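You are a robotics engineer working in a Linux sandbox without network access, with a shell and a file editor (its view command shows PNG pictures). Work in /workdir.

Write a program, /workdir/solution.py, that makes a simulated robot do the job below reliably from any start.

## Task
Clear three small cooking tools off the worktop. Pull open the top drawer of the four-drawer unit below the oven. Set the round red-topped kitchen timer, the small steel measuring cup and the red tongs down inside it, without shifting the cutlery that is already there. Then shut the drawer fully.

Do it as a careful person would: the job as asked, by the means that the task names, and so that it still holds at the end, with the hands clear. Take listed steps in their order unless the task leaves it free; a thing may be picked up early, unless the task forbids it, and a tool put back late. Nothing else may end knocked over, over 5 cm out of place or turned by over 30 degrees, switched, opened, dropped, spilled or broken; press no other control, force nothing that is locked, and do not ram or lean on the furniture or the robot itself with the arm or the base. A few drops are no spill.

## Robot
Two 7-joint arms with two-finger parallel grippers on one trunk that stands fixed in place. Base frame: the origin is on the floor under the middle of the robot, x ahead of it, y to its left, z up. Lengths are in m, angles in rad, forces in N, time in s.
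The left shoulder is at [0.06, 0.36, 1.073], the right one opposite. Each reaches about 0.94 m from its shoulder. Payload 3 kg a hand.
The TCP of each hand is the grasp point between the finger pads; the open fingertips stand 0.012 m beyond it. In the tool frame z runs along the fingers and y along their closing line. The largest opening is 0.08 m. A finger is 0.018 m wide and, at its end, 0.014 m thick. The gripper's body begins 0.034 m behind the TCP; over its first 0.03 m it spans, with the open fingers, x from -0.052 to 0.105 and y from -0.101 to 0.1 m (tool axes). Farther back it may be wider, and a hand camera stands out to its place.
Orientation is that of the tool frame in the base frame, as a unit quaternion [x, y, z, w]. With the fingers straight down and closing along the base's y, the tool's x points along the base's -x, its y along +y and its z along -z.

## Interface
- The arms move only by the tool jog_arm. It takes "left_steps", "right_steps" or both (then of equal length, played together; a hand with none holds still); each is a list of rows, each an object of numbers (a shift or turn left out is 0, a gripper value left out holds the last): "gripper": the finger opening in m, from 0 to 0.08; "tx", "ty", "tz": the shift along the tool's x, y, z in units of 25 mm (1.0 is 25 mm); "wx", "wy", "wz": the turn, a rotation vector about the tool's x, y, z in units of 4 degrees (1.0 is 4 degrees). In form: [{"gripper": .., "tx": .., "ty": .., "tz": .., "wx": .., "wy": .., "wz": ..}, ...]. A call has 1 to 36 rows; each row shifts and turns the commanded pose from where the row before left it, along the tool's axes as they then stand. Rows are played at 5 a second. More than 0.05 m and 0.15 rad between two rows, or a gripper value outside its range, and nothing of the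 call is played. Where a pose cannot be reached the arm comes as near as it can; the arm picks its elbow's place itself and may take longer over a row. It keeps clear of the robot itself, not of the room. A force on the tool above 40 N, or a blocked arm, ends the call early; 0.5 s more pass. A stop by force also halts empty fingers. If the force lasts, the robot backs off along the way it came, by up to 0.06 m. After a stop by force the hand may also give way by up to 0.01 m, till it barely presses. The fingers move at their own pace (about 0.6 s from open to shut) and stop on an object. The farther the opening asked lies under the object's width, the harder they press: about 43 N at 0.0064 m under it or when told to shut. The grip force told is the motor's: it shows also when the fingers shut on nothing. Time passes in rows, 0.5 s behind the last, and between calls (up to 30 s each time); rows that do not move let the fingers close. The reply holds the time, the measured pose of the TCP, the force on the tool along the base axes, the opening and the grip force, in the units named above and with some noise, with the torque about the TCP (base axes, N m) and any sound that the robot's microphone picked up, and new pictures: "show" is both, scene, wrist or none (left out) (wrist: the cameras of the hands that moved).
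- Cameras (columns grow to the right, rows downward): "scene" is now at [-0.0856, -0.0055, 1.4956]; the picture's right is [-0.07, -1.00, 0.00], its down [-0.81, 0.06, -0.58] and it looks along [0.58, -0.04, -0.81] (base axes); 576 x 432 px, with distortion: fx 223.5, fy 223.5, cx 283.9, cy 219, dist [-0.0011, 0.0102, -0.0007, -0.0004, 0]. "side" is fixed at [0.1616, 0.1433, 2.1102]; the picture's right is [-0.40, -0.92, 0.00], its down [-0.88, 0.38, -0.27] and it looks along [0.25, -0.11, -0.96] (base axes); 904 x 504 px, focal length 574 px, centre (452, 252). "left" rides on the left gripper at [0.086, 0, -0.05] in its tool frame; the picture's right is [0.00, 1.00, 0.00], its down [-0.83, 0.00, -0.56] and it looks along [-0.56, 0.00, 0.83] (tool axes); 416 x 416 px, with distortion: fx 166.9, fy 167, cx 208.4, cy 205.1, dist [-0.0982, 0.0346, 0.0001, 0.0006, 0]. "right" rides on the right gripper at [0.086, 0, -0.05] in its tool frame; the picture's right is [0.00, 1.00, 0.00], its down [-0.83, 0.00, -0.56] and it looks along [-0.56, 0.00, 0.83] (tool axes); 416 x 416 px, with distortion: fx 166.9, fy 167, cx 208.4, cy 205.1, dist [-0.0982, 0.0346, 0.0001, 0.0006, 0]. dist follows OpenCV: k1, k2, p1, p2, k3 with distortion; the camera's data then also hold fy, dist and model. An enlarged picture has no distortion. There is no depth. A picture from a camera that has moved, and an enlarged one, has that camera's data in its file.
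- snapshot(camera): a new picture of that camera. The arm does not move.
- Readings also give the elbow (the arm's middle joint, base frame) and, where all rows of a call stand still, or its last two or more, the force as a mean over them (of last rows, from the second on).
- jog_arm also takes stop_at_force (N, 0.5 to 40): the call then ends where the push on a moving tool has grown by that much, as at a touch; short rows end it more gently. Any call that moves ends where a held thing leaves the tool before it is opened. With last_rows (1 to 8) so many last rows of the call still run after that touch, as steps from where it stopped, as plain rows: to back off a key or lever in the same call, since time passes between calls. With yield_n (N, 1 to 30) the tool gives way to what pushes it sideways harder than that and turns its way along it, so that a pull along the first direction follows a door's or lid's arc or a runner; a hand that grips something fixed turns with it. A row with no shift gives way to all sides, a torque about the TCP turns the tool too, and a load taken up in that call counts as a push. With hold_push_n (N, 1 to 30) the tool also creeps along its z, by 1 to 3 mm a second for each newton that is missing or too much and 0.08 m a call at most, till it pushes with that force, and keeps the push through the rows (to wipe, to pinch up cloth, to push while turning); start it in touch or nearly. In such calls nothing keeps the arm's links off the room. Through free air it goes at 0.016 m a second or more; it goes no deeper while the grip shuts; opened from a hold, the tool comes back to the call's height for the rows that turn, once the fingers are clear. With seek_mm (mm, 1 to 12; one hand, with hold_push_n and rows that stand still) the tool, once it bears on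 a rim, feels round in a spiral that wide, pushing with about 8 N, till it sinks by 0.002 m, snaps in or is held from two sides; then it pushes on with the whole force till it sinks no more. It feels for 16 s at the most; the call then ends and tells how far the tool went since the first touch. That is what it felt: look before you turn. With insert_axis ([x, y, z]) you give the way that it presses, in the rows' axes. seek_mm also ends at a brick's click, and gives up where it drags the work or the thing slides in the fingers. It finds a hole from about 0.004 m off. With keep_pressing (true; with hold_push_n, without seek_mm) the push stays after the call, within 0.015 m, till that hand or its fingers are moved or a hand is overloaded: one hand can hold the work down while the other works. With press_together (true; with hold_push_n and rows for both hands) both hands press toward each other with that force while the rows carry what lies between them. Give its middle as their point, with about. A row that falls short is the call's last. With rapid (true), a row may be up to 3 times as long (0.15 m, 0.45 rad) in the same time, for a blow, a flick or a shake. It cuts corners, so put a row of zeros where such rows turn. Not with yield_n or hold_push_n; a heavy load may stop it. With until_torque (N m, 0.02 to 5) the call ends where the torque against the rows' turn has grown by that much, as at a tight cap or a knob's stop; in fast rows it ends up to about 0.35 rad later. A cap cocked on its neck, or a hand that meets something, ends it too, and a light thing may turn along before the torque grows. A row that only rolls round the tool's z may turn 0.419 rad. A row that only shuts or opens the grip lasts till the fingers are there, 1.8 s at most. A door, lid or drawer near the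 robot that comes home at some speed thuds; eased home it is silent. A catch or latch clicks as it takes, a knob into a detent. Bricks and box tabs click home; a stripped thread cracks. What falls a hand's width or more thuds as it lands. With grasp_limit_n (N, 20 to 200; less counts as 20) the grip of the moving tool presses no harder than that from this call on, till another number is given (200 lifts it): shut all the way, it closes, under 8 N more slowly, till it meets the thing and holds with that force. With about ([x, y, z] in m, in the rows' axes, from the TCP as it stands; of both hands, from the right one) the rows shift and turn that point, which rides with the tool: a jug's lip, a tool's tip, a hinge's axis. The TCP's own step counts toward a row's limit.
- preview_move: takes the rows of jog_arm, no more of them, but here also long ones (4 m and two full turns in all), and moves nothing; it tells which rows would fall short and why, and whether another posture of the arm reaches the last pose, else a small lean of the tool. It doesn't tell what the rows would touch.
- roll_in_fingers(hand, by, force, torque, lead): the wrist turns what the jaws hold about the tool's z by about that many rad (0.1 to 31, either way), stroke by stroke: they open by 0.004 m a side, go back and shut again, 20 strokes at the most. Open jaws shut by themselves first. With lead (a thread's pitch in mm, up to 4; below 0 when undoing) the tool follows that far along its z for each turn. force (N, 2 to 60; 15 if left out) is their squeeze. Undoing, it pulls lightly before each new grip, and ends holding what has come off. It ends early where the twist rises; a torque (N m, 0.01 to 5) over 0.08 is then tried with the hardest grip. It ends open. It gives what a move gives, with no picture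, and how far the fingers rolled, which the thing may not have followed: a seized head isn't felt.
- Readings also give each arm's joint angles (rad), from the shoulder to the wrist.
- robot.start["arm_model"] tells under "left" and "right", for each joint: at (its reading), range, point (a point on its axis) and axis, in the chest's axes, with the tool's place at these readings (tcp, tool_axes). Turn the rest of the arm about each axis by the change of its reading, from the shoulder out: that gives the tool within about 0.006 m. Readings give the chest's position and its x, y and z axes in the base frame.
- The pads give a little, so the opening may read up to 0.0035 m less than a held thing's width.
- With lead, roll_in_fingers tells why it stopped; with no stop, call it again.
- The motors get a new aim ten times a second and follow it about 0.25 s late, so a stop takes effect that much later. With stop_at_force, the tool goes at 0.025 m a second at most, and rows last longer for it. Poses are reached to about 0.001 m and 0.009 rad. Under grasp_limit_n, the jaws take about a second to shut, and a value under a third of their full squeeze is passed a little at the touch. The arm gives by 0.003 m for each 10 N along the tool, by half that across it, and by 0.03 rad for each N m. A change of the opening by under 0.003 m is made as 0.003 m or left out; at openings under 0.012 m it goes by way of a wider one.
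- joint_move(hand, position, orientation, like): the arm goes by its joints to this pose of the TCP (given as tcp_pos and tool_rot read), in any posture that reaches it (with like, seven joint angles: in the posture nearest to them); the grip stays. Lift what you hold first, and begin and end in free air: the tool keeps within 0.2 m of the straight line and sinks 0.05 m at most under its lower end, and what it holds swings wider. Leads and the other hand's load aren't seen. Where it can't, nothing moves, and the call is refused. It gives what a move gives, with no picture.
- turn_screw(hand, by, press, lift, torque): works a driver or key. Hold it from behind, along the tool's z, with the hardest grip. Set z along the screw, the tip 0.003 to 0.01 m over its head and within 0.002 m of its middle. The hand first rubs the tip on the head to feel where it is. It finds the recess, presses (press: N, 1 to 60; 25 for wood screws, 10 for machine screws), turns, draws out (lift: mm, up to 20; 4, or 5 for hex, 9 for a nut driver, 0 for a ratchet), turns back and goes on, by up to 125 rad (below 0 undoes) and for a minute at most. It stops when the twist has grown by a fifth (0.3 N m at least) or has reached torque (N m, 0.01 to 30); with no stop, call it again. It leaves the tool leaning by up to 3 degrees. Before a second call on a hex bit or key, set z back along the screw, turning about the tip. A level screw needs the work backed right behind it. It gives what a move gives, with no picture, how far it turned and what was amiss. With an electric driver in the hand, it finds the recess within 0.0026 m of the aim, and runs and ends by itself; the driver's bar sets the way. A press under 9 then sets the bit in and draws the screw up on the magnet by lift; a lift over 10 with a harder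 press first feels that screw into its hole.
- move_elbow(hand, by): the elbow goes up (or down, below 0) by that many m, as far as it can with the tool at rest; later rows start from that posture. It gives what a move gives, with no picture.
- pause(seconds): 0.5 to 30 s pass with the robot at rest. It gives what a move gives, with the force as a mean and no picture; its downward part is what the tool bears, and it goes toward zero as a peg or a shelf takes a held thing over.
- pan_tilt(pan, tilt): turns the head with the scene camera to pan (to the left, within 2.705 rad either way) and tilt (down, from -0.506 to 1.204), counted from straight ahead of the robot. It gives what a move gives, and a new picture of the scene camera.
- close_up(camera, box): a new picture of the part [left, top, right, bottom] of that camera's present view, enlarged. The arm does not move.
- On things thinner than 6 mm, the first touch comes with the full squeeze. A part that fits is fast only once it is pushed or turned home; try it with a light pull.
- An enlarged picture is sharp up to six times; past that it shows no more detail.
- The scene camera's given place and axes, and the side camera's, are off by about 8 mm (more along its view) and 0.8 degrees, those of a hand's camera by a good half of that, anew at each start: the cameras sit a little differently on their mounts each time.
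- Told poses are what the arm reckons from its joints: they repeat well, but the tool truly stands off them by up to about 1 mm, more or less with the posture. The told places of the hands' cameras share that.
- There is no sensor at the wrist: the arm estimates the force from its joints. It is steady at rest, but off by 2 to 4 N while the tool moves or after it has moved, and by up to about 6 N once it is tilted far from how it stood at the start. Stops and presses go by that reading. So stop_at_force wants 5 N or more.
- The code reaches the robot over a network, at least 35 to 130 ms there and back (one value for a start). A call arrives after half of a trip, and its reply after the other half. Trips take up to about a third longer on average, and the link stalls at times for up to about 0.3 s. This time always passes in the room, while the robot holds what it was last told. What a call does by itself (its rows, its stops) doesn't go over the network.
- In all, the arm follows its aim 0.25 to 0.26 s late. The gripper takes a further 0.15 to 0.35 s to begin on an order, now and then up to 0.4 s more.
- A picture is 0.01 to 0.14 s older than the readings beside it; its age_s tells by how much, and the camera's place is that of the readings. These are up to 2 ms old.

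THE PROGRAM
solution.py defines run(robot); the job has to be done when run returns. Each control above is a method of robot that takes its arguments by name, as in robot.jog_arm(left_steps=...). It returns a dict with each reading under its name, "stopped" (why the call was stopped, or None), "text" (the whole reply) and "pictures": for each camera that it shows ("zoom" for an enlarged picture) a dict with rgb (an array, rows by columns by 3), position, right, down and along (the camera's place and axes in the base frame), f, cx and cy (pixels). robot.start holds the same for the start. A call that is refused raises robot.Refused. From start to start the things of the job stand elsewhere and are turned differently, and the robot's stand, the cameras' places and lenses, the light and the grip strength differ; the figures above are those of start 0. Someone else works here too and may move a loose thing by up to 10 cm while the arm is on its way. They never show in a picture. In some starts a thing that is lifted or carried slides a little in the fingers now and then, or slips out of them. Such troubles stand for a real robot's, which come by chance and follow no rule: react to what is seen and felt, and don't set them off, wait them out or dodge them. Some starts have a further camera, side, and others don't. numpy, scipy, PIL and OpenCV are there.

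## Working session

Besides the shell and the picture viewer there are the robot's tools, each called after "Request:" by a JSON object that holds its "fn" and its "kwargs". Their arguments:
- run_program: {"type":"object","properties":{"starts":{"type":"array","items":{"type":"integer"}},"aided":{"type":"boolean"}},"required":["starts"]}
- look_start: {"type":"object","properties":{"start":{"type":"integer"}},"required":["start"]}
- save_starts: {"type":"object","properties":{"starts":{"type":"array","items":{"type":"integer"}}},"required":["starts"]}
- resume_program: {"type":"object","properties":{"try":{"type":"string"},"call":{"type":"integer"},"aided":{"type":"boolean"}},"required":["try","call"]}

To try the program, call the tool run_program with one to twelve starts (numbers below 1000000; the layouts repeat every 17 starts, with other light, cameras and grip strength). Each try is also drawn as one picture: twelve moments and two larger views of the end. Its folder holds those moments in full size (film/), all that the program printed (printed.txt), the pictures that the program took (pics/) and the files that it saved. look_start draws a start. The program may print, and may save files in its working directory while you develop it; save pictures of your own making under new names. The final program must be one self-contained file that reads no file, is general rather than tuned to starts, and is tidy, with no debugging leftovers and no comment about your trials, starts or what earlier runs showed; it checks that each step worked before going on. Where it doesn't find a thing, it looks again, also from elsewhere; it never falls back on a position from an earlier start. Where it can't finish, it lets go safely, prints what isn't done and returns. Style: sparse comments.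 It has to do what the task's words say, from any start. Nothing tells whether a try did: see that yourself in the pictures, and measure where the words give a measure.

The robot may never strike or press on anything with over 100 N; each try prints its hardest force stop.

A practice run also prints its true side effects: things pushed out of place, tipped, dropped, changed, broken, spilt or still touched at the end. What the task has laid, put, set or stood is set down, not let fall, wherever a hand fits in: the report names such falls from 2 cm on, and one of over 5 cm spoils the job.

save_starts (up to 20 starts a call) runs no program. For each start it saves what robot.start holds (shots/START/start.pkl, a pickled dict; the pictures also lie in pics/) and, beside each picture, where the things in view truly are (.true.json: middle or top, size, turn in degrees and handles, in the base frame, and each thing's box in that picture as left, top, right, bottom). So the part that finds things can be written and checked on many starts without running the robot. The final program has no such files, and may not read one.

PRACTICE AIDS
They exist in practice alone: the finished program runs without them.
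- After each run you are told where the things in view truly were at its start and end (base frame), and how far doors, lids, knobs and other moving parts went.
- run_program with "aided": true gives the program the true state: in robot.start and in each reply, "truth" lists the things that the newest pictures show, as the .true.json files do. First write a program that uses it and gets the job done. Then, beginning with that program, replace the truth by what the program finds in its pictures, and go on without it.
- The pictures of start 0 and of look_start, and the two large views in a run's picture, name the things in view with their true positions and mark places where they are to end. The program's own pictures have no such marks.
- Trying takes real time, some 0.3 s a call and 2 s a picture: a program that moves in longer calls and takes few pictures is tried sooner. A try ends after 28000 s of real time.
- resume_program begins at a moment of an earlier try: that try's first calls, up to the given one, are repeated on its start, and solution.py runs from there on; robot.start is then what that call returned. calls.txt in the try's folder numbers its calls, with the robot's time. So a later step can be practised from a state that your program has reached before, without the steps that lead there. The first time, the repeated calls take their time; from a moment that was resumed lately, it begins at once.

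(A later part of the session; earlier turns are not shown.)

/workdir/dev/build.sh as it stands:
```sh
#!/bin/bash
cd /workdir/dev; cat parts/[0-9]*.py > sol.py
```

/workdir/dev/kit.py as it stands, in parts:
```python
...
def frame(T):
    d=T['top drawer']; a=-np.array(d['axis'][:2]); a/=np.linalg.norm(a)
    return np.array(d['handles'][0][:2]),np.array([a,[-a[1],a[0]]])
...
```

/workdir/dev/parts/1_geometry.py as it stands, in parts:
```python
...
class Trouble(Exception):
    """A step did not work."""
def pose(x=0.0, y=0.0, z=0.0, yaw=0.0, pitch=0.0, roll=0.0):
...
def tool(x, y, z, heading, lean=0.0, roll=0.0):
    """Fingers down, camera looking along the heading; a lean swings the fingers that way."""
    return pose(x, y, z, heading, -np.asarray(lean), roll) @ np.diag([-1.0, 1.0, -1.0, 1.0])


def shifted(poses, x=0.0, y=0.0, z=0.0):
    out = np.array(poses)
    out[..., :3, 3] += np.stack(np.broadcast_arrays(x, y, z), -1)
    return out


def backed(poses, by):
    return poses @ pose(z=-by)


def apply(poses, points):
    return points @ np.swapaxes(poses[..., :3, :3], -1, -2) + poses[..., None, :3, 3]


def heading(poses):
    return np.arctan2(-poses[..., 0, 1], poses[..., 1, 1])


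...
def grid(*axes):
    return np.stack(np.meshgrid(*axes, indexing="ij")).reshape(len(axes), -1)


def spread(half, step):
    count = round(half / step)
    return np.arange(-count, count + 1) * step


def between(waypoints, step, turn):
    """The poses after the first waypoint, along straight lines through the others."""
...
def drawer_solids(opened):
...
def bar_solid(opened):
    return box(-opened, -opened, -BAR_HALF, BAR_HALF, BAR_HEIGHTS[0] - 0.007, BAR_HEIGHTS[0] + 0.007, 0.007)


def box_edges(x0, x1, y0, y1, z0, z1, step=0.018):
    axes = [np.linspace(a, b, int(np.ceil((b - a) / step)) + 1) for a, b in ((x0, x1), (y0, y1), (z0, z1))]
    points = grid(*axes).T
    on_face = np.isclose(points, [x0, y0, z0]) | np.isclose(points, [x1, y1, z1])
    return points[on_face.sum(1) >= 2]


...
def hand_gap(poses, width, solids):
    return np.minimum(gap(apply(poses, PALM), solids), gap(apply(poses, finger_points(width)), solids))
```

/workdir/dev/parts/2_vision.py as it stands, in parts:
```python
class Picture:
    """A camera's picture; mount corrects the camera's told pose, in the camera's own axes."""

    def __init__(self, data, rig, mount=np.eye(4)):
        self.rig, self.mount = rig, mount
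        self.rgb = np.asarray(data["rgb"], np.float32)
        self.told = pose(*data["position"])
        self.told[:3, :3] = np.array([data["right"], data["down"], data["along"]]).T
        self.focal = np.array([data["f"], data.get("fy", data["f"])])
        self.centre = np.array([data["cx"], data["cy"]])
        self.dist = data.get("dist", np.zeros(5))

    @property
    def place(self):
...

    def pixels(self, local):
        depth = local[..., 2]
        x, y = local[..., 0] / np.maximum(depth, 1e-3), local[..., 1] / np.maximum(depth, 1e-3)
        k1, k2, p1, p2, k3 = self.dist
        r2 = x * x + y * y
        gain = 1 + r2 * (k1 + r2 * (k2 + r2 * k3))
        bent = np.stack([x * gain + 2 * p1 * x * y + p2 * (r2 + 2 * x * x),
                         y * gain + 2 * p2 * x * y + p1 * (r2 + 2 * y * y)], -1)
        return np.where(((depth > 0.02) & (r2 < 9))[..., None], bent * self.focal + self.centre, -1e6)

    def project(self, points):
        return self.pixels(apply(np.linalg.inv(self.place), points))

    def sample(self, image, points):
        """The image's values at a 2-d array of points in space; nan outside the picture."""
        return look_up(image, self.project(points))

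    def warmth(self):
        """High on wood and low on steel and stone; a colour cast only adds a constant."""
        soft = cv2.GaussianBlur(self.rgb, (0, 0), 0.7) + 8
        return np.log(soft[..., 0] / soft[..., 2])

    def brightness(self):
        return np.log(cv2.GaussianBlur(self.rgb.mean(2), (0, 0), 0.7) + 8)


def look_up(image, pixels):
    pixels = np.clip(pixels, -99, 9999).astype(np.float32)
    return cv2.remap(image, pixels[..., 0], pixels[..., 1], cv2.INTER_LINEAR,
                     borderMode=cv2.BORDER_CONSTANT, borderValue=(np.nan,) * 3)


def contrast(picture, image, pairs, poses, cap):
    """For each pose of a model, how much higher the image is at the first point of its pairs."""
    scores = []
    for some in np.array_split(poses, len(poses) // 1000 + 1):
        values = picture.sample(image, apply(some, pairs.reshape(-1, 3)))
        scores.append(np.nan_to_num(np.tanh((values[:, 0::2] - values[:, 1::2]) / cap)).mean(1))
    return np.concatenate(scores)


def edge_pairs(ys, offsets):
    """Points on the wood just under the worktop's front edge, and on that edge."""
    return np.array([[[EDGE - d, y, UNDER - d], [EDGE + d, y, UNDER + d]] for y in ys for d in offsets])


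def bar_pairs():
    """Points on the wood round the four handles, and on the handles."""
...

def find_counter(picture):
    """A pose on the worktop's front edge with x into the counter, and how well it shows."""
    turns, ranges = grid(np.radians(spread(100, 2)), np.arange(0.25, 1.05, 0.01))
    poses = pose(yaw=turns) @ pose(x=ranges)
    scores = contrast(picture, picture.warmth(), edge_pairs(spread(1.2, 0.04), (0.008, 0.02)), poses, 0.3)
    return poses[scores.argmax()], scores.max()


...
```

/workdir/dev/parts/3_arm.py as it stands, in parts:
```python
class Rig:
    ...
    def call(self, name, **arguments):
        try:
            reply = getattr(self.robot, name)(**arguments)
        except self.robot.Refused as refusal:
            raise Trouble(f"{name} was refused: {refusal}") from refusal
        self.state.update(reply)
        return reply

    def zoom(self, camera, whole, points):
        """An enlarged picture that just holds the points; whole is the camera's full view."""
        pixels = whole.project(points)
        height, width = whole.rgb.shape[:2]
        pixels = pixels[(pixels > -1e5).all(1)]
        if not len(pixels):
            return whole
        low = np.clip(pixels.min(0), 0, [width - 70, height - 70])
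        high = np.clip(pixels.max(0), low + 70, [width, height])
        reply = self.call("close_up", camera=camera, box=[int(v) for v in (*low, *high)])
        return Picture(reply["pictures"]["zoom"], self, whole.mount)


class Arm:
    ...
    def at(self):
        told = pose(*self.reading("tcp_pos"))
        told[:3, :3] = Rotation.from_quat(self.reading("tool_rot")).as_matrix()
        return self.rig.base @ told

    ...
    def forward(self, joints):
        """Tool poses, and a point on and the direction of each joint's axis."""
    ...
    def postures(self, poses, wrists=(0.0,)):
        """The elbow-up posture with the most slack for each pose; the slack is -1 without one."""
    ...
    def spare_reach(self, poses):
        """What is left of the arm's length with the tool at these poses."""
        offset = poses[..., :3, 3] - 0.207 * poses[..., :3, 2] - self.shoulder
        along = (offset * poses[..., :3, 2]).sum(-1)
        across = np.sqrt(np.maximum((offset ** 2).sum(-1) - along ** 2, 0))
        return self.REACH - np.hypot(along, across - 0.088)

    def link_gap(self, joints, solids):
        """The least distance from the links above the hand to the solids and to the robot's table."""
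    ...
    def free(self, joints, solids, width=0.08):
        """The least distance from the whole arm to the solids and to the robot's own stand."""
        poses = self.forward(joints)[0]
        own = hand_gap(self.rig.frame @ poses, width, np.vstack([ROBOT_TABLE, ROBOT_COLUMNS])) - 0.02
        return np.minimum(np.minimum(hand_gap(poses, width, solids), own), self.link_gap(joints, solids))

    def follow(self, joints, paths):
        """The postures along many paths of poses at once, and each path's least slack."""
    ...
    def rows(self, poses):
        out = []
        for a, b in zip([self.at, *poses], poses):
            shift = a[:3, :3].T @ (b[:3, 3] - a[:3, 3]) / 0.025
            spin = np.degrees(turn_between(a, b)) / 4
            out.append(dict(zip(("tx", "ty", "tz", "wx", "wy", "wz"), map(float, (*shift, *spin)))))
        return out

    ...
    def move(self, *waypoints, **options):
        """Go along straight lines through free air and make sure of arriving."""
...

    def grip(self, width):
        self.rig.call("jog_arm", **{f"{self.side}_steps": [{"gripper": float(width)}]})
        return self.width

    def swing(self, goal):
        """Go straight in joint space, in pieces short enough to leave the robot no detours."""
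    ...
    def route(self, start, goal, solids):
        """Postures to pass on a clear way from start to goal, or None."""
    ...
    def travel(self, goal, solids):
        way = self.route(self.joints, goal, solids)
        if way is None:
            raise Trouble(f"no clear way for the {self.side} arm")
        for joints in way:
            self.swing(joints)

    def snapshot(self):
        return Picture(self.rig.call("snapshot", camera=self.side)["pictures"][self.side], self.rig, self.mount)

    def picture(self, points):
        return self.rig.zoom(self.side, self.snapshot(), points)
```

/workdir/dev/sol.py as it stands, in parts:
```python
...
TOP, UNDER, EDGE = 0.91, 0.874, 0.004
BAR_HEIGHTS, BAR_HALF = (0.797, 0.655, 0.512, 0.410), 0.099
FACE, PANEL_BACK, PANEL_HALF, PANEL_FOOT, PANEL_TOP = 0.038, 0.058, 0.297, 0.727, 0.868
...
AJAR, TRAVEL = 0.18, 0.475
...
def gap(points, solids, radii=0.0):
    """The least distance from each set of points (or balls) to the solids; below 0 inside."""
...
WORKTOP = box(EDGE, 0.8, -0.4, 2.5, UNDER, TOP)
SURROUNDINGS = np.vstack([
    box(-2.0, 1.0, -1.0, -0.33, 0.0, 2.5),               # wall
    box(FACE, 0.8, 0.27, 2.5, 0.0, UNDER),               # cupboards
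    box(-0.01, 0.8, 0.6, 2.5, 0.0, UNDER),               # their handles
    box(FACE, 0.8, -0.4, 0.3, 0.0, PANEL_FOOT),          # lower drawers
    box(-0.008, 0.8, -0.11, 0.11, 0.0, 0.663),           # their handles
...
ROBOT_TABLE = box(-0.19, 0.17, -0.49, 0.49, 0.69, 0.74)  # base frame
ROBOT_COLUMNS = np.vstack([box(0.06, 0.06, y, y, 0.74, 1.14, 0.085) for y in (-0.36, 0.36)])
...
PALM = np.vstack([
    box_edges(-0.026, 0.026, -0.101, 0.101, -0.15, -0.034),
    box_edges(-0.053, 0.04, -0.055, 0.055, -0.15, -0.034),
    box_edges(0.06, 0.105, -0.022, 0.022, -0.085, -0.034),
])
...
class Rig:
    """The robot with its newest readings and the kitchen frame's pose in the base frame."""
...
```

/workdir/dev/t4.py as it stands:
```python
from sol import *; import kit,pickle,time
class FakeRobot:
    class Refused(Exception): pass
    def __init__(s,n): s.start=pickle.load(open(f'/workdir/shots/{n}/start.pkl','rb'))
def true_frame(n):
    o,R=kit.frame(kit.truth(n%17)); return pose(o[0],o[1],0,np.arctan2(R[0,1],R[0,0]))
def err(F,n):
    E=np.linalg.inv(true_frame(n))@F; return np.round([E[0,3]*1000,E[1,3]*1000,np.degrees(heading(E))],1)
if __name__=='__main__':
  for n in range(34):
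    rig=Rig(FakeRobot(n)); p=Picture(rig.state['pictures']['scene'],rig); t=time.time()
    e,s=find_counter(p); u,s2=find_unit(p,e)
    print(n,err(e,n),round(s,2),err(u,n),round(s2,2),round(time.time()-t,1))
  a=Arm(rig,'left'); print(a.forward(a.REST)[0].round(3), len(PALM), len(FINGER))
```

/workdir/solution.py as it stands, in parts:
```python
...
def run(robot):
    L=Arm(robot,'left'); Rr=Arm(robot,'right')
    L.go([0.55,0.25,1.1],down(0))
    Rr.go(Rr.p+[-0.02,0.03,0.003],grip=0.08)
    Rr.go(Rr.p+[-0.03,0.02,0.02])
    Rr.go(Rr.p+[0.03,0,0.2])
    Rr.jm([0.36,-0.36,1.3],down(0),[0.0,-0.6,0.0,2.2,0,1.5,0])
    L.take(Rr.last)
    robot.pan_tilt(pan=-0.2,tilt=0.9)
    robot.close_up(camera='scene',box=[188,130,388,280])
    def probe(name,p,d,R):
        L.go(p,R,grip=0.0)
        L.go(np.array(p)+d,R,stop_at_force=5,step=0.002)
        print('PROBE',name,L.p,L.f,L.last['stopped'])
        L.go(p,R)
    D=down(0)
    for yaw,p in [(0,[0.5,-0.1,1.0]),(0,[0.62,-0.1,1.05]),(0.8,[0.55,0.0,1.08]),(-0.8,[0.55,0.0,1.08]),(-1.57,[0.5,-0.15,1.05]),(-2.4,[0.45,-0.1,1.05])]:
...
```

View /workdir/dev/m1.png

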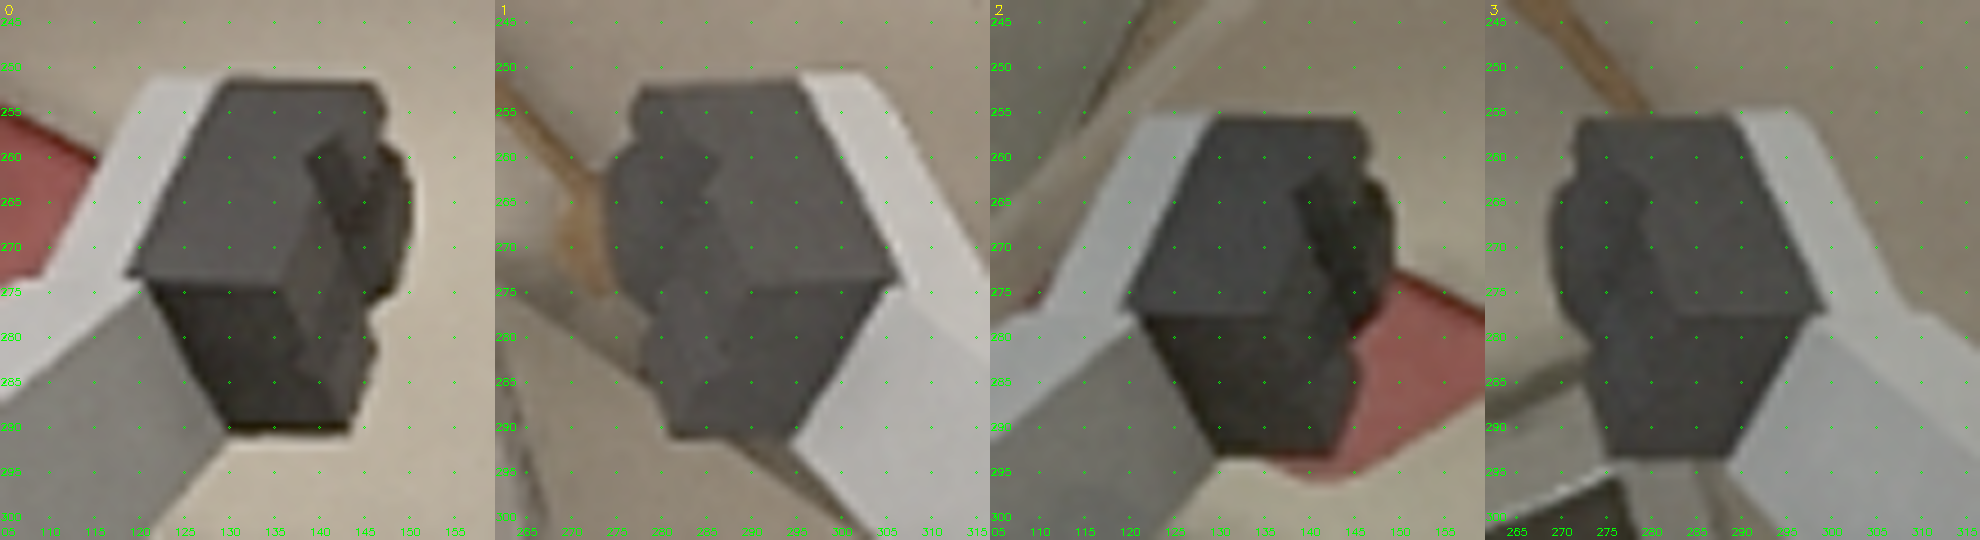

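```bash
cd /workdir/dev; cat >> parts/2_vision.py <<'E'


CAMERA = pose(0.086, 0.0, -0.05, np.pi / 2, 0.0, np.radians(-34.2))  # a hand's camera in the tool frame
PAD_OUTLINE = np.array([[0.009, 0.041, 0.012], [0.009, 0.0495, 0.012], [0.009, 0.0495, -0.0025],
                        [-0.009, 0.0495, -0.0025], [-0.009, 0.041, -0.0025]])


def find_mount(pictures):
    """How a hand's camera sits off its told place, from where the open pads show."""
    pairs = []
    for side in (-1, 1):
        corners = apply(np.linalg.inv(CAMERA), PAD_OUTLINE * [1, side, 1])
        for a, b in zip(corners, corners[1:]):
            out = side * np.cross(a, b) / np.linalg.norm(np.cross(a, b))
            for point, d in itertools.product(np.linspace(a, b, 8)[1:-1], (0.0005, 0.001)):
                pairs.append([point + d * out, point - d * out])
    best = np.eye(4)
    for half, step, rolls in ((0.012, 0.001, [0]), (0.0015, 0.00025, np.radians(spread(0.8, 0.2)))):
        mounts = best @ pose(*grid(*[spread(half, step)] * 3, rolls))
        scores = sum(contrast(p, p.brightness(), np.array(pairs), p.place @ np.linalg.inv(mounts @ p.mount) @ p.mount @ np.linalg.inv(p.mount), 0.5)
                     for p in pictures) / len(pictures)
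        best = mounts[scores.argmax()]
    return best, scores.max()
E
python3 - <<'E'
p='/workdir/dev/parts/2_vision.py'; s=open(p).read()
s=s.replace('''        scores = sum(contrast(p, p.brightness(), np.array(pairs), p.place @ np.linalg.inv(mounts @ p.mount) @ p.mount @ np.linalg.inv(p.mount), 0.5)
                     for p in pictures) / len(pictures)
''','''        scores = np.mean([contrast(p, p.brightness(), np.array(pairs), p.place @ np.linalg.inv(mounts), 0.5)
                          for p in pictures], 0)
''')
open(p,'w').write(s)
E
./build.sh; cat > t6.py <<'E'
from t4 import *
print(CAMERA.round(3))
out=[]
for n in range(34):
    rig=Rig(FakeRobot(n))
    for side in ('left','right'):
        m,s=find_mount([Picture(rig.state['pictures'][side],rig)]); out.append([*(m[:3,3]*1000),np.degrees(heading(m)),s])
out=np.array(out); np.set_printoptions(precision=2,suppress=True); print(out[:12]); print(out.mean(0),out.std(0),out.min(0),out.max(0))
E
python3 t6.py
```

```text
[[ 0.    -0.827 -0.562  0.086]
 [ 1.     0.     0.     0.   ]
 [ 0.    -0.562  0.827 -0.05 ]
 [ 0.     0.     0.     1.   ]]
[[  0.5   10.   -13.5   -0.2    0.28]
 [-10.75 -10.75  -5.25   0.2    0.31]
 [-13.    -4.75   1.5   -0.8    0.23]
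 [ 13.25 -13.5    9.25   0.8    0.26]
 [-12.25  -9.75   6.75  -0.8    0.27]
 [ 11.75 -10.5    3.    -0.4    0.27]
 [  7.75 -13.25  10.5    0.2    0.29]
 [ 12.25 -11.75 -11.5    0.6    0.25]
 [ 11.    -7.25  -3.5   -0.8    0.25]
 [ -3.5  -13.5    9.    -0.6    0.23]
 [ 11.75  -9.    -3.5   -0.8    0.31]
 [  9.   -13.25 -12.25  -0.8    0.2 ]]
[ 2.39 -7.36 -1.36 -0.1   0.25] [10.13  5.86  7.37  0.61  0.05] [-13.   -13.5  -13.5   -0.8    0.16] [13.5  12.   11.25  0.8   0.37]
```

```bash
cd /workdir/dev; sed -i 's/out = side \* np.cross(a, b)/out = side * np.cross(b, a)/' parts/2_vision.py; ./build.sh; python3 t6.py | tail -14
```

```text
 [ 0.     0.     0.     1.   ]]
[[ 1.   -3.75  2.    0.2   0.9 ]
 [ 1.25  0.25 -3.   -0.2   0.91]
 [ 1.75  2.75  0.    0.8   0.77]
 [-2.   -2.5   4.75 -0.4   0.93]
 [ 2.25 -0.5   5.    0.2   0.92]
 [-0.5  -4.   10.   -0.6   0.93]
 [-3.25 -2.    5.25 -0.    0.91]
 [ 1.   -3.5  -5.5  -0.4   0.89]
 [-1.5  -3.    1.    0.2   0.89]
 [-4.   -0.75 -4.75 -0.    0.91]
 [-1.   -6.5   1.   -0.2   0.77]
 [ 2.   -4.    4.5  -0.    0.93]]
[ 0.52 -1.12  1.19 -0.01  0.89] [3.03 2.51 5.05 0.31 0.05] [-9.5  -7.25 -9.   -0.8   0.75] [ 8.25  4.   13.25  0.8   0.96]
```

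```bash
cd /workdir/dev; python3 - <<'E'
p='/workdir/dev/parts/2_vision.py'; s=open(p).read()
s=s.replace('''    """A camera's picture; mount corrects the camera's told pose, in the camera's own axes."""

    def __init__(self, data, rig, mount=np.eye(4)):
        self.rig, self.mount = rig, mount
''','''    """A camera's picture. mount corrects the camera's told pose, in the camera's own axes;
    with the gripper's opening given, what its palm and fingers hide counts as unseen."""

    def __init__(self, data, rig, mount=np.eye(4), opening=None):
        self.rig, self.mount, self.opening = rig, mount, opening
''')
a=s.index('    def pixels(self, local):'); b=s.index('    def warmth')
s=s[:a]+'''    def project(self, points):
        """Pixel places of points; nan where they can't be seen."""
        local = apply(np.linalg.inv(self.place), points)
        x, y = (local[..., i] / np.maximum(local[..., 2], 1e-3) for i in (0, 1))
        k1, k2, p1, p2, k3 = self.dist
        r2 = x * x + y * y
        gain = 1 + r2 * (k1 + r2 * (k2 + r2 * k3))
        bent = np.stack([x * gain + 2 * p1 * x * y + p2 * (r2 + 2 * x * x),
                         y * gain + 2 * p2 * x * y + p1 * (r2 + 2 * y * y)], -1)
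        unseen = (local[..., 2] < 0.02) | (r2 > 9)
        if self.opening is not None:
            unseen |= (y > 0.78) | ((y > 0.25) & (np.abs(x) > 5 * self.opening - 0.08))
        return np.where(unseen[..., None], np.nan, bent * self.focal + self.centre)

    def sample(self, image, points):
        """The image's values at a 2-d array of points in space; nan where unseen."""
        pixels = np.clip(np.nan_to_num(self.project(points), nan=-9), -9, 9999).astype(np.float32)
        return cv2.remap(image, pixels[..., 0], pixels[..., 1], cv2.INTER_LINEAR,
                         borderMode=cv2.BORDER_CONSTANT, borderValue=(np.nan,) * 3)

'''+s[b:]
a=s.index('def look_up'); b=s.index('def contrast')
s=s[:a]+s[b:]
a=s.index('def find_counter'); b=s.index('CAMERA = ')
s=s[:a]+'''def nudges(x, y, degrees, count):
    x, y, turn = grid(*(np.linspace(-half, half, count) for half in (x, y, np.radians(degrees))))
    return pose(x, y, 0, turn)


def find_counter(picture):
    """Poses on the likeliest lines for the worktop's front edge, with x into the counter."""
    turns, ranges = grid(np.radians(spread(100, 2)), np.arange(0.25, 1.05, 0.01))
    poses = pose(yaw=turns) @ pose(x=ranges)
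    scores = contrast(picture, picture.warmth(), edge_pairs(spread(1.2, 0.04), (0.008, 0.02)), poses, 0.3)
    lines = []
    for _ in range(3):
        best = scores.argmax()
        lines.append(poses[best])
        scores[np.hypot(ranges - ranges[best], 0.5 * (turns - turns[best])) < 0.12] = -1
    return lines


def find_unit(picture, guesses):
    """The drawer unit's pose among or near the guesses, and how well its four handles show."""
    image, best = picture.warmth(), None
    for _ in range(2):
        poses = guesses if best is None else best @ nudges(0.012, 0.018, 1.5, 13)
        bars = contrast(picture, image, bar_pairs(), poses, 0.2)
        scores = bars + 0.3 * contrast(picture, image, edge_pairs(spread(0.3, 0.02), (0.006, 0.012)), poses, 0.3)
        best = poses[scores.argmax()]
    return best, bars[scores.argmax()]


def refine_unit(pictures, pairs, x, y, degrees):
    """The correction to the kitchen frame that fits the pairs best, and the contrast reached."""
    best = np.eye(4)
    for scale in (1.0, 0.25, 0.06):
        poses = best @ np.unique(nudges(x * scale, y * scale, degrees * scale, 15), axis=0)
        scores = np.mean([contrast(p, p.warmth(), pairs, poses, 0.3) for p in pictures], 0)
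        best = poses[scores.argmax()]
    return best, scores.max()


'''+s[b:]
s=s.replace('''    for half, step, rolls in ((0.012, 0.001, [0]), (0.0015, 0.00025, np.radians(spread(0.8, 0.2)))):
        mounts = best @ pose(*grid(*[spread(half, step)] * 3, rolls))
''','''    for half, step, rolls in ((0.012, 0.001, [0]), (0.0015, 0.00025, np.radians(spread(0.8, 0.2)))):
        mounts = best @ pose(*grid(spread(half, step), spread(half, step), spread(2 * half, 2 * step), rolls))
''')
open(p,'w').write(s)
p='/workdir/dev/parts/3_arm.py'; s=open(p).read()
s=s.replace("pixels = pixels[(pixels > -1e5).all(1)]","pixels = pixels[np.isfinite(pixels).all(1)]")
s=s.replace('self, whole.mount)','self, whole.mount, whole.opening)')
s=s.replace('''        return Picture(self.rig.call("snapshot", camera=self.side)["pictures"][self.side], self.rig, self.mount)
''','''        data = self.rig.call("snapshot", camera=self.side)["pictures"][self.side]
        return Picture(data, self.rig, self.mount, self.width)
''')
s=s.replace('''    def grip(self, width):''','''    def can_go(self, *waypoints):
        reply = self.rig.call("preview_move", **{f"{self.side}_steps": self.rows(between([self.at, *waypoints], 0.06, 0.35))})
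        print("PREVIEW", {k: v for k, v in reply.items() if k != "pictures"})
        return True

    def grip(self, width):''')
open(p,'w').write(s)
E
cat > parts/6_job.py <<'E'


class Job:
    def __init__(self, robot):
        self.rig = Rig(robot)
        self.arms = [Arm(self.rig, "left"), Arm(self.rig, "right")]
        self.opened = 0.0

    def solids(self, opened=None):
        opened = self.opened if opened is None else opened
        return np.vstack([WORKTOP, SURROUNDINGS, drawer_solids(opened), bar_solid(opened)])

    # Looking

    def fold_arms(self):
        for arm in self.arms:
            arm.grip(0.08)
            arm.move(shifted(arm.at, z=max(0.0, 1.25 - arm.at[2, 3])))
            arm.swing(arm.REST)

    def park(self, arm):
        arm.travel(arm.REST, self.solids())

    def use(self, arm, joints):
        """Bring one arm to a posture, with the other out of its way."""
        for other in self.arms:
            if other is not arm:
                self.park(other)
        arm.travel(joints, self.solids())

    def head_picture(self, pan, tilt):
        return Picture(self.rig.call("pan_tilt", pan=float(pan), tilt=float(tilt))["pictures"]["scene"], self.rig)

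    def find_kitchen(self):
        x, y, turn = grid(spread(0.03, 0.005), spread(1.0, 0.01), np.radians(spread(2, 1)))
        for pan in (0.1, 0.7, -0.6):
            whole = self.head_picture(pan, 0.75)
            unit, _ = max((find_unit(whole, line @ pose(yaw=turn) @ pose(x, y)) for line in find_counter(whole)),
                          key=lambda found: found[1])
            close = self.rig.zoom("scene", whole, apply(unit, box_edges(0, 0, -0.35, 0.35, 0.35, 0.95)))
            unit, score = find_unit(close, unit @ nudges(0.02, 0.03, 2, 11))
            print("unit", score)
            if score > 0.4:
                self.rig.frame = unit
                return
        raise Trouble("the drawer unit was not found")

    def view(self, target, eye):
        """Bring a hand's camera as near the eye point as reach allows, facing the target."""
        options = []
        for arm in self.arms:
            turn, lean, back = grid(np.radians(spread(180, 20)), np.radians([-10, 0, 15, 30]), np.arange(0, 0.3, 0.04))
            towards = (arm.shoulder - eye) * [1, 1, 0]
            poses = tool(0, 0, 0, turn, lean)
            eyes = eye + np.outer(back, towards / np.linalg.norm(towards))
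            poses[:, :3, 3] = eyes - poses[:, :3, :3] @ CAMERA[:3, 3]
            sight = (target - eyes) / np.linalg.norm(target - eyes, axis=1, keepdims=True)
            off = np.arccos(np.clip((sight * (poses[:, :3, :3] @ [-0.29, 0, 0.957])).sum(1), -1, 1))
            keep = (off < 0.45) & (arm.spare_reach(poses) > 0.01)
            if not keep.any():
                continue
            joints, slack = arm.postures(poses[keep])
            cost = 2 * off[keep] ** 2 + 6 * back[keep] + 0.08 * np.abs(joints - arm.joints).max(1)
            good = (slack > 0.15) & (arm.free(joints, self.solids()) > 0.04)
            options += [(c + 0.3 * (arm.side == "right"), arm, q) for c, q in zip(cost[good], joints[good])]
        if not options:
            raise Trouble("no hand can get a view of that place")
        _, arm, joints = min(options, key=lambda option: option[0])
        self.use(arm, joints)
        return arm

    def calibrate(self, arm):
        shots = [self.rig.robot.start["pictures"][arm.side],
                 self.rig.call("snapshot", camera=arm.side)["pictures"][arm.side]]
        mount, score = find_mount([Picture(shots[1], self.rig)], arm)
        print("mount", arm.side, mount[:3, 3] * 1000, score)
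        if score > 0.55:
            arm.mount = mount

    def measure_edge(self):
        pictures = []
        for y in (0.6, 0.2):
            arm = self.view(np.array([EDGE, y, UNDER]), np.array([-0.12, y, 1.17]))
            pictures.append(arm.picture(box_edges(-0.1, 0.1, y - 0.2, y + 0.2, UNDER, UNDER)))
        fix, score = refine_unit(pictures, edge_pairs(np.arange(0, 0.8, 0.01), (0.001, 0.002, 0.004)), 0.045, 0, 3)
        print("edge", score)
        self.rig.frame = self.rig.frame @ fix

    # The drawer

    def slides(self, grips, start, end, back, wrists):
        """Ways for an arm to take the drawer by one of the grips and slide it, best first."""
        stages = [(start, b) for b in np.linspace(back, 0, 4)] + [(d, 0.0) for d in np.linspace(start, end, 7)[1:]]
        stages += [(end, b) for b in np.linspace(0, back, 4)[1:]]
        options = []
        for arm in self.arms:
            paths = np.stack([backed(shifted(grips, x=-d), b) for d, b in stages], 1)
            room = np.min([np.minimum(gap(apply(paths[:, i], PALM), self.solids(d)), 0.02) for i, (d, _) in enumerate(stages)], 0)
            keep = np.flatnonzero((room > 0.006) & (arm.spare_reach(paths).min(1) > 0.003))
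            if not len(keep):
                continue
            joints, slack = arm.postures(paths[keep, 0], wrists)
            along, later = arm.follow(joints, paths[keep, 1:])
            links = np.min([arm.link_gap(along[:, i], self.solids(d)) for i, (d, _) in enumerate(stages[1:])], 0)
            own = hand_gap(self.rig.frame @ paths[keep], 0.05, np.vstack([ROBOT_TABLE, ROBOT_COLUMNS])).min(1)
            shares = np.array([np.minimum(slack, later) / 0.45, room[keep] / 0.016, links / 0.07, (own - 0.02) / 0.07])
            merit = np.minimum(shares.min(0), 1) + 0.1 * np.minimum(shares, 1).mean(0) - 0.3 * np.abs(grips[keep, 1, 3])
            options += [(merit[i], arm, joints[i], grips[keep[i]], shares[:, i]) for i in np.flatnonzero(shares.min(0) > 0.15)]
        return sorted(options, key=lambda option: -option[0])

    def bar_slides(self, start, end):
        y, tilt, turn, lean = grid([-0.03, 0, 0.03], np.radians([-68, -74, -80]), [-np.pi / 2, np.pi / 2],
                                   np.radians([-45, -35, -25, -15, -5, 5]))
        grips = pose(0.001, y, BAR_HEIGHTS[0], 0, tilt) @ tool(0, 0, 0, turn, lean)
        return self.slides(grips, start, end, 0.07, (-2.0, 0.0, 2.0))

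    def panel_slides(self, start, end):
        y, turn, lean = grid(spread(0.24, 0.04), [-np.pi / 2, np.pi / 2], np.radians([-12, 0]))
        return self.slides(tool((FACE + PANEL_BACK) / 2, y, PANEL_TOP - 0.011, turn, lean), start, end, 0.06, (0.0,))

    def widest(self):
        """How far the drawer can come out before it meets the robot's stand."""
        front = np.vstack([box_edges(*drawer_solids(0)[0, :6], 0.01), box_edges(-0.007, 0.007, -0.1, 0.1, 0.79, 0.805)])
        steps = np.arange(0, TRAVEL - 0.006, 0.004)
        room = gap(apply(self.rig.frame @ pose(x=-steps), front), np.vstack([ROBOT_TABLE, ROBOT_COLUMNS]))
        return steps[np.minimum.accumulate(room) > 0.009][-1]
E
sed -i 's/find_mount(\[Picture(shots\[1\], self.rig)\], arm)/find_mount([Picture(s, self.rig) for s in shots])/' parts/6_job.py
./build.sh; cat > t7.py <<'E'
from t4 import *
np.set_printoptions(precision=2,suppress=True,linewidth=200)
for n in range(17):
    j=Job(FakeRobot(n)); j.rig.frame=true_frame(n); t=time.time(); w=j.widest()
    o=j.bar_slides(0,AJAR); p=j.panel_slides(AJAR,w)
    print(n,'w %.3f'%w,len(o),len(p),'%.1fs'%(time.time()-t))
    for m,arm,q,g,sh in (o[0],p[0]): print('    ',arm.side,'%.2f'%m,q,'y %.2f'%g[1,3],'z',g[:3,2],sh, 'route',len(arm.route(arm.REST,q,j.solids()) or []))
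j=Job(FakeRobot(0)); j.rig.frame=true_frame(0); a=j.arms[1]; q=np.array([0.456,0.599,0.689,2.789,-1.552,1.684,1.689])
print(a.link_gap(q,WORKTOP),hand_gap(j.rig.frame@a.forward(q)[0],0.05,ROBOT_TABLE),hand_gap(j.rig.frame@a.forward(q)[0],0.05,ROBOT_COLUMNS))
E
python3 t7.py
```

```text
0 w 0.464 29 20 1.3s
     left 0.27 [ 1.09  1.17  0.04  1.2  -1.62  1.33  0.74] y 0.00 z [ 0.95  0.26 -0.17] [1.03 0.64 0.68 0.21] route 2
     left 1.08 [ 0.92  0.49 -0.06  1.8   0.04  0.85 -0.73] y 0.08 z [ 0.  0. -1.] [1.53 1.25 1.34 1.21] route 1
1 w 0.468 13 52 0.4s
     right 1.10 [ 0.11  1.04  0.11  1.4   2.17  0.85 -1.06] y 0.00 z [ 0.98  0.09 -0.17] [1.01 1.04 1.36 5.41] route 1
     right 1.10 [ 0.28  0.78 -0.02  1.3   0.02  1.06  1.05] y 0.00 z [ 0.  0. -1.] [1.52 1.25 1.34 4.61] route 1
2 w 0.468 17 54 0.5s
     right 1.10 [-0.19  0.88  0.31  1.77  2.08  0.91 -1.24] y 0.00 z [ 0.98  0.09 -0.17] [1.55 1.04 1.36 4.41] route 1
     right 1.10 [ 0.21  0.5  -0.02  1.77  0.01  0.87  0.97] y 0.00 z [ 0.  0. -1.] [1.04 1.25 1.34 3.55] route 1
3 w 0.464 29 20 0.6s
     left 0.27 [ 1.09  1.17  0.04  1.2  -1.62  1.33  0.74] y 0.00 z [ 0.95  0.26 -0.17] [1.03 0.64 0.68 0.21] route 2
     left 1.08 [ 0.92  0.49 -0.06  1.8   0.04  0.85 -0.73] y 0.08 z [ 0.  0. -1.] [1.53 1.25 1.34 1.21] route 1
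4 w 0.468 26 80 0.6s
     left 1.10 [ 0.67  1.13  0.04  1.27 -1.48  1.47  0.8 ] y 0.00 z [ 0.98  0.09 -0.17] [1.24 1.04 1.36 3.92] route 2
     left 1.10 [ 0.49  0.63  0.03  1.55 -0.02  0.95 -0.26] y 0.00 z [ 0.  0. -1.] [2.23 1.25 1.34 3.35] route 1
5 w 0.468 25 73 0.6s
     left 1.10 [ 0.66  1.14  0.04  1.24 -1.62  1.33  0.81] y 0.00 z [ 0.98 -0.09 -0.17] [1.09 1.04 1.36 4.11] route 2
     left 1.10 [ 0.51  0.81  0.03  1.25 -0.03  1.08 -0.24] y 0.00 z [ 0.  0. -1.] [1.86 1.25 1.34 3.68] route 1
6 w 0.316 24 90 0.6s
     left 1.10 [ 0.92  0.78 -0.06  1.94 -1.32  1.45  1.13] y 0.00 z [ 0.98  0.09 -0.17] [1.91 1.04 1.3  1.43] route 2
     left 1.10 [ 0.69  0.18 -0.06  2.27  0.02  0.69 -0.18] y 0.00 z [ 0.  0. -1.] [1.62 1.25 1.34 2.64] route 1
7 w 0.468 20 73 0.6s
     right 1.10 [ 0.02  0.96  0.35  1.62  2.31  0.77 -1.34] y 0.00 z [ 0.98  0.09 -0.17] [1.24 1.04 1.36 4.41] route 1
     left 1.10 [ 0.6   1.01  0.03  0.9  -0.02  1.24 -0.17] y 0.00 z [ 0.  0. -1.] [1.03 1.25 1.34 3.55] route 1
8 w 0.468 27 82 0.6s
     left 1.10 [ 0.66  0.99  0.04  1.53 -1.5   1.45  0.92] y 0.00 z [ 0.98  0.09 -0.17] [1.55 1.04 1.36 3.43] route 2
     left 1.10 [ 0.46  0.49  0.03  1.79 -0.02  0.86 -0.28] y 0.00 z [ 0.  0. -1.] [2.48 1.25 1.34 3.  ] route 1
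9 w 0.468 13 52 0.4s
     right 1.10 [ 0.11  1.04  0.11  1.4   2.17  0.85 -1.06] y 0.00 z [ 0.98  0.09 -0.17] [1.01 1.04 1.36 5.41] route 1
     right 1.10 [ 0.28  0.78 -0.02  1.3   0.02  1.06  1.05] y 0.00 z [ 0.  0. -1.] [1.52 1.25 1.34 4.61] route 1
10 w 0.416 23 72 0.6s
     left 1.10 [ 0.89  1.01  0.05  1.49 -1.46  1.49  0.94] y 0.00 z [ 0.98 -0.09 -0.17] [1.25 1.04 1.31 2.1 ] route 2
     left 1.10 [ 0.71  0.56  0.02  1.68 -0.02  0.9  -0.05] y 0.00 z [ 0.  0. -1.] [2.21 1.25 1.34 2.12] route 1
11 w 0.468 23 80 0.7s
     left 1.10 [ 0.74  1.13  0.04  1.26 -1.56  1.39  0.82] y 0.00 z [ 0.98 -0.09 -0.17] [1.14 1.04 1.36 3.61] route 2
     left 1.10 [ 0.58  0.76  0.03  1.33 -0.02  1.05 -0.18] y 0.00 z [ 0.  0. -1.] [1.93 1.25 1.34 3.1 ] route 1
12 w 0.468 26 80 0.9s
     left 1.10 [ 0.67  1.13  0.04  1.26 -1.48  1.47  0.8 ] y 0.00 z [ 0.98  0.09 -0.17] [1.23 1.04 1.36 3.92] route 2
     left 1.10 [ 0.49  0.64  0.03  1.55 -0.02  0.96 -0.26] y 0.00 z [ 0.  0. -1.] [2.23 1.25 1.34 3.34] route 1
13 w 0.468 7 22 0.6s
     right 0.73 [ 0.47  0.71 -0.16  2.08 -2.46  1.05  1.38] y 0.00 z [ 0.95 -0.26 -0.17] [0.83 0.64 1.29 2.35] route 2
     left 1.08 [ 0.78  1.03 -0.05  0.85  0.05  1.26 -0.83] y 0.08 z [ 0.  0. -1.] [1.01 1.25 1.34 1.9 ] route 1
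14 w 0.464 29 20 0.9s
     left 0.27 [ 1.09  1.17  0.04  1.2  -1.62  1.33  0.73] y 0.00 z [ 0.95  0.26 -0.17] [1.03 0.64 0.68 0.21] route 2
     left 1.08 [ 0.92  0.49 -0.06  1.8   0.04  0.86 -0.73] y 0.08 z [ 0.  0. -1.] [1.53 1.25 1.34 1.21] route 1
15 w 0.468 13 52 0.5s
     right 1.10 [ 0.11  1.04  0.11  1.4   2.17  0.85 -1.05] y 0.00 z [ 0.98  0.09 -0.17] [1.01 1.04 1.36 5.41] route 1
     right 1.10 [ 0.28  0.78 -0.02  1.3   0.02  1.06  1.05] y 0.00 z [ 0.  0. -1.] [1.52 1.25 1.34 4.61] route 1
16 w 0.468 25 73 0.9s
     left 1.10 [ 0.66  1.14  0.04  1.24 -1.62  1.33  0.81] y 0.00 z [ 0.98 -0.09 -0.17] [1.09 1.04 1.36 4.11] route 2
     left 1.10 [ 0.51  0.81  0.03  1.25 -0.03  1.08 -0.24] y 0.00 z [ 0.  0. -1.] [1.86 1.25 1.34 3.68] route 1
0.04124260663986206 -0.011899471282958984 0.05403666943311691
```

```bash
cd /workdir; ls; ls dev dev/parts runs; wc -l dev/parts/*; cat dev/build.sh
```

```text
dev
pics
runs
shots
solution.py
start0
dev:
__pycache__
ba.py
build.sh
cam.py
kin.py
kit.py
m1.png
m2.png
mont.py
parts
rob.py
sol.py
t1.py
t2.py
t3.py
t4.py
t5.py
t6.py
t7.py
truths.py
x0.npy

dev/parts:
1_geometry.py
2_vision.py
3_arm.py
6_job.py

runs:
003_start0
004_start0
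005_start0
  160 dev/parts/1_geometry.py
  133 dev/parts/2_vision.py
  233 dev/parts/3_arm.py
  126 dev/parts/6_job.py
  652 total
#!/bin/bash
cd /workdir/dev; cat parts/[0-9]*.py > sol.py
```

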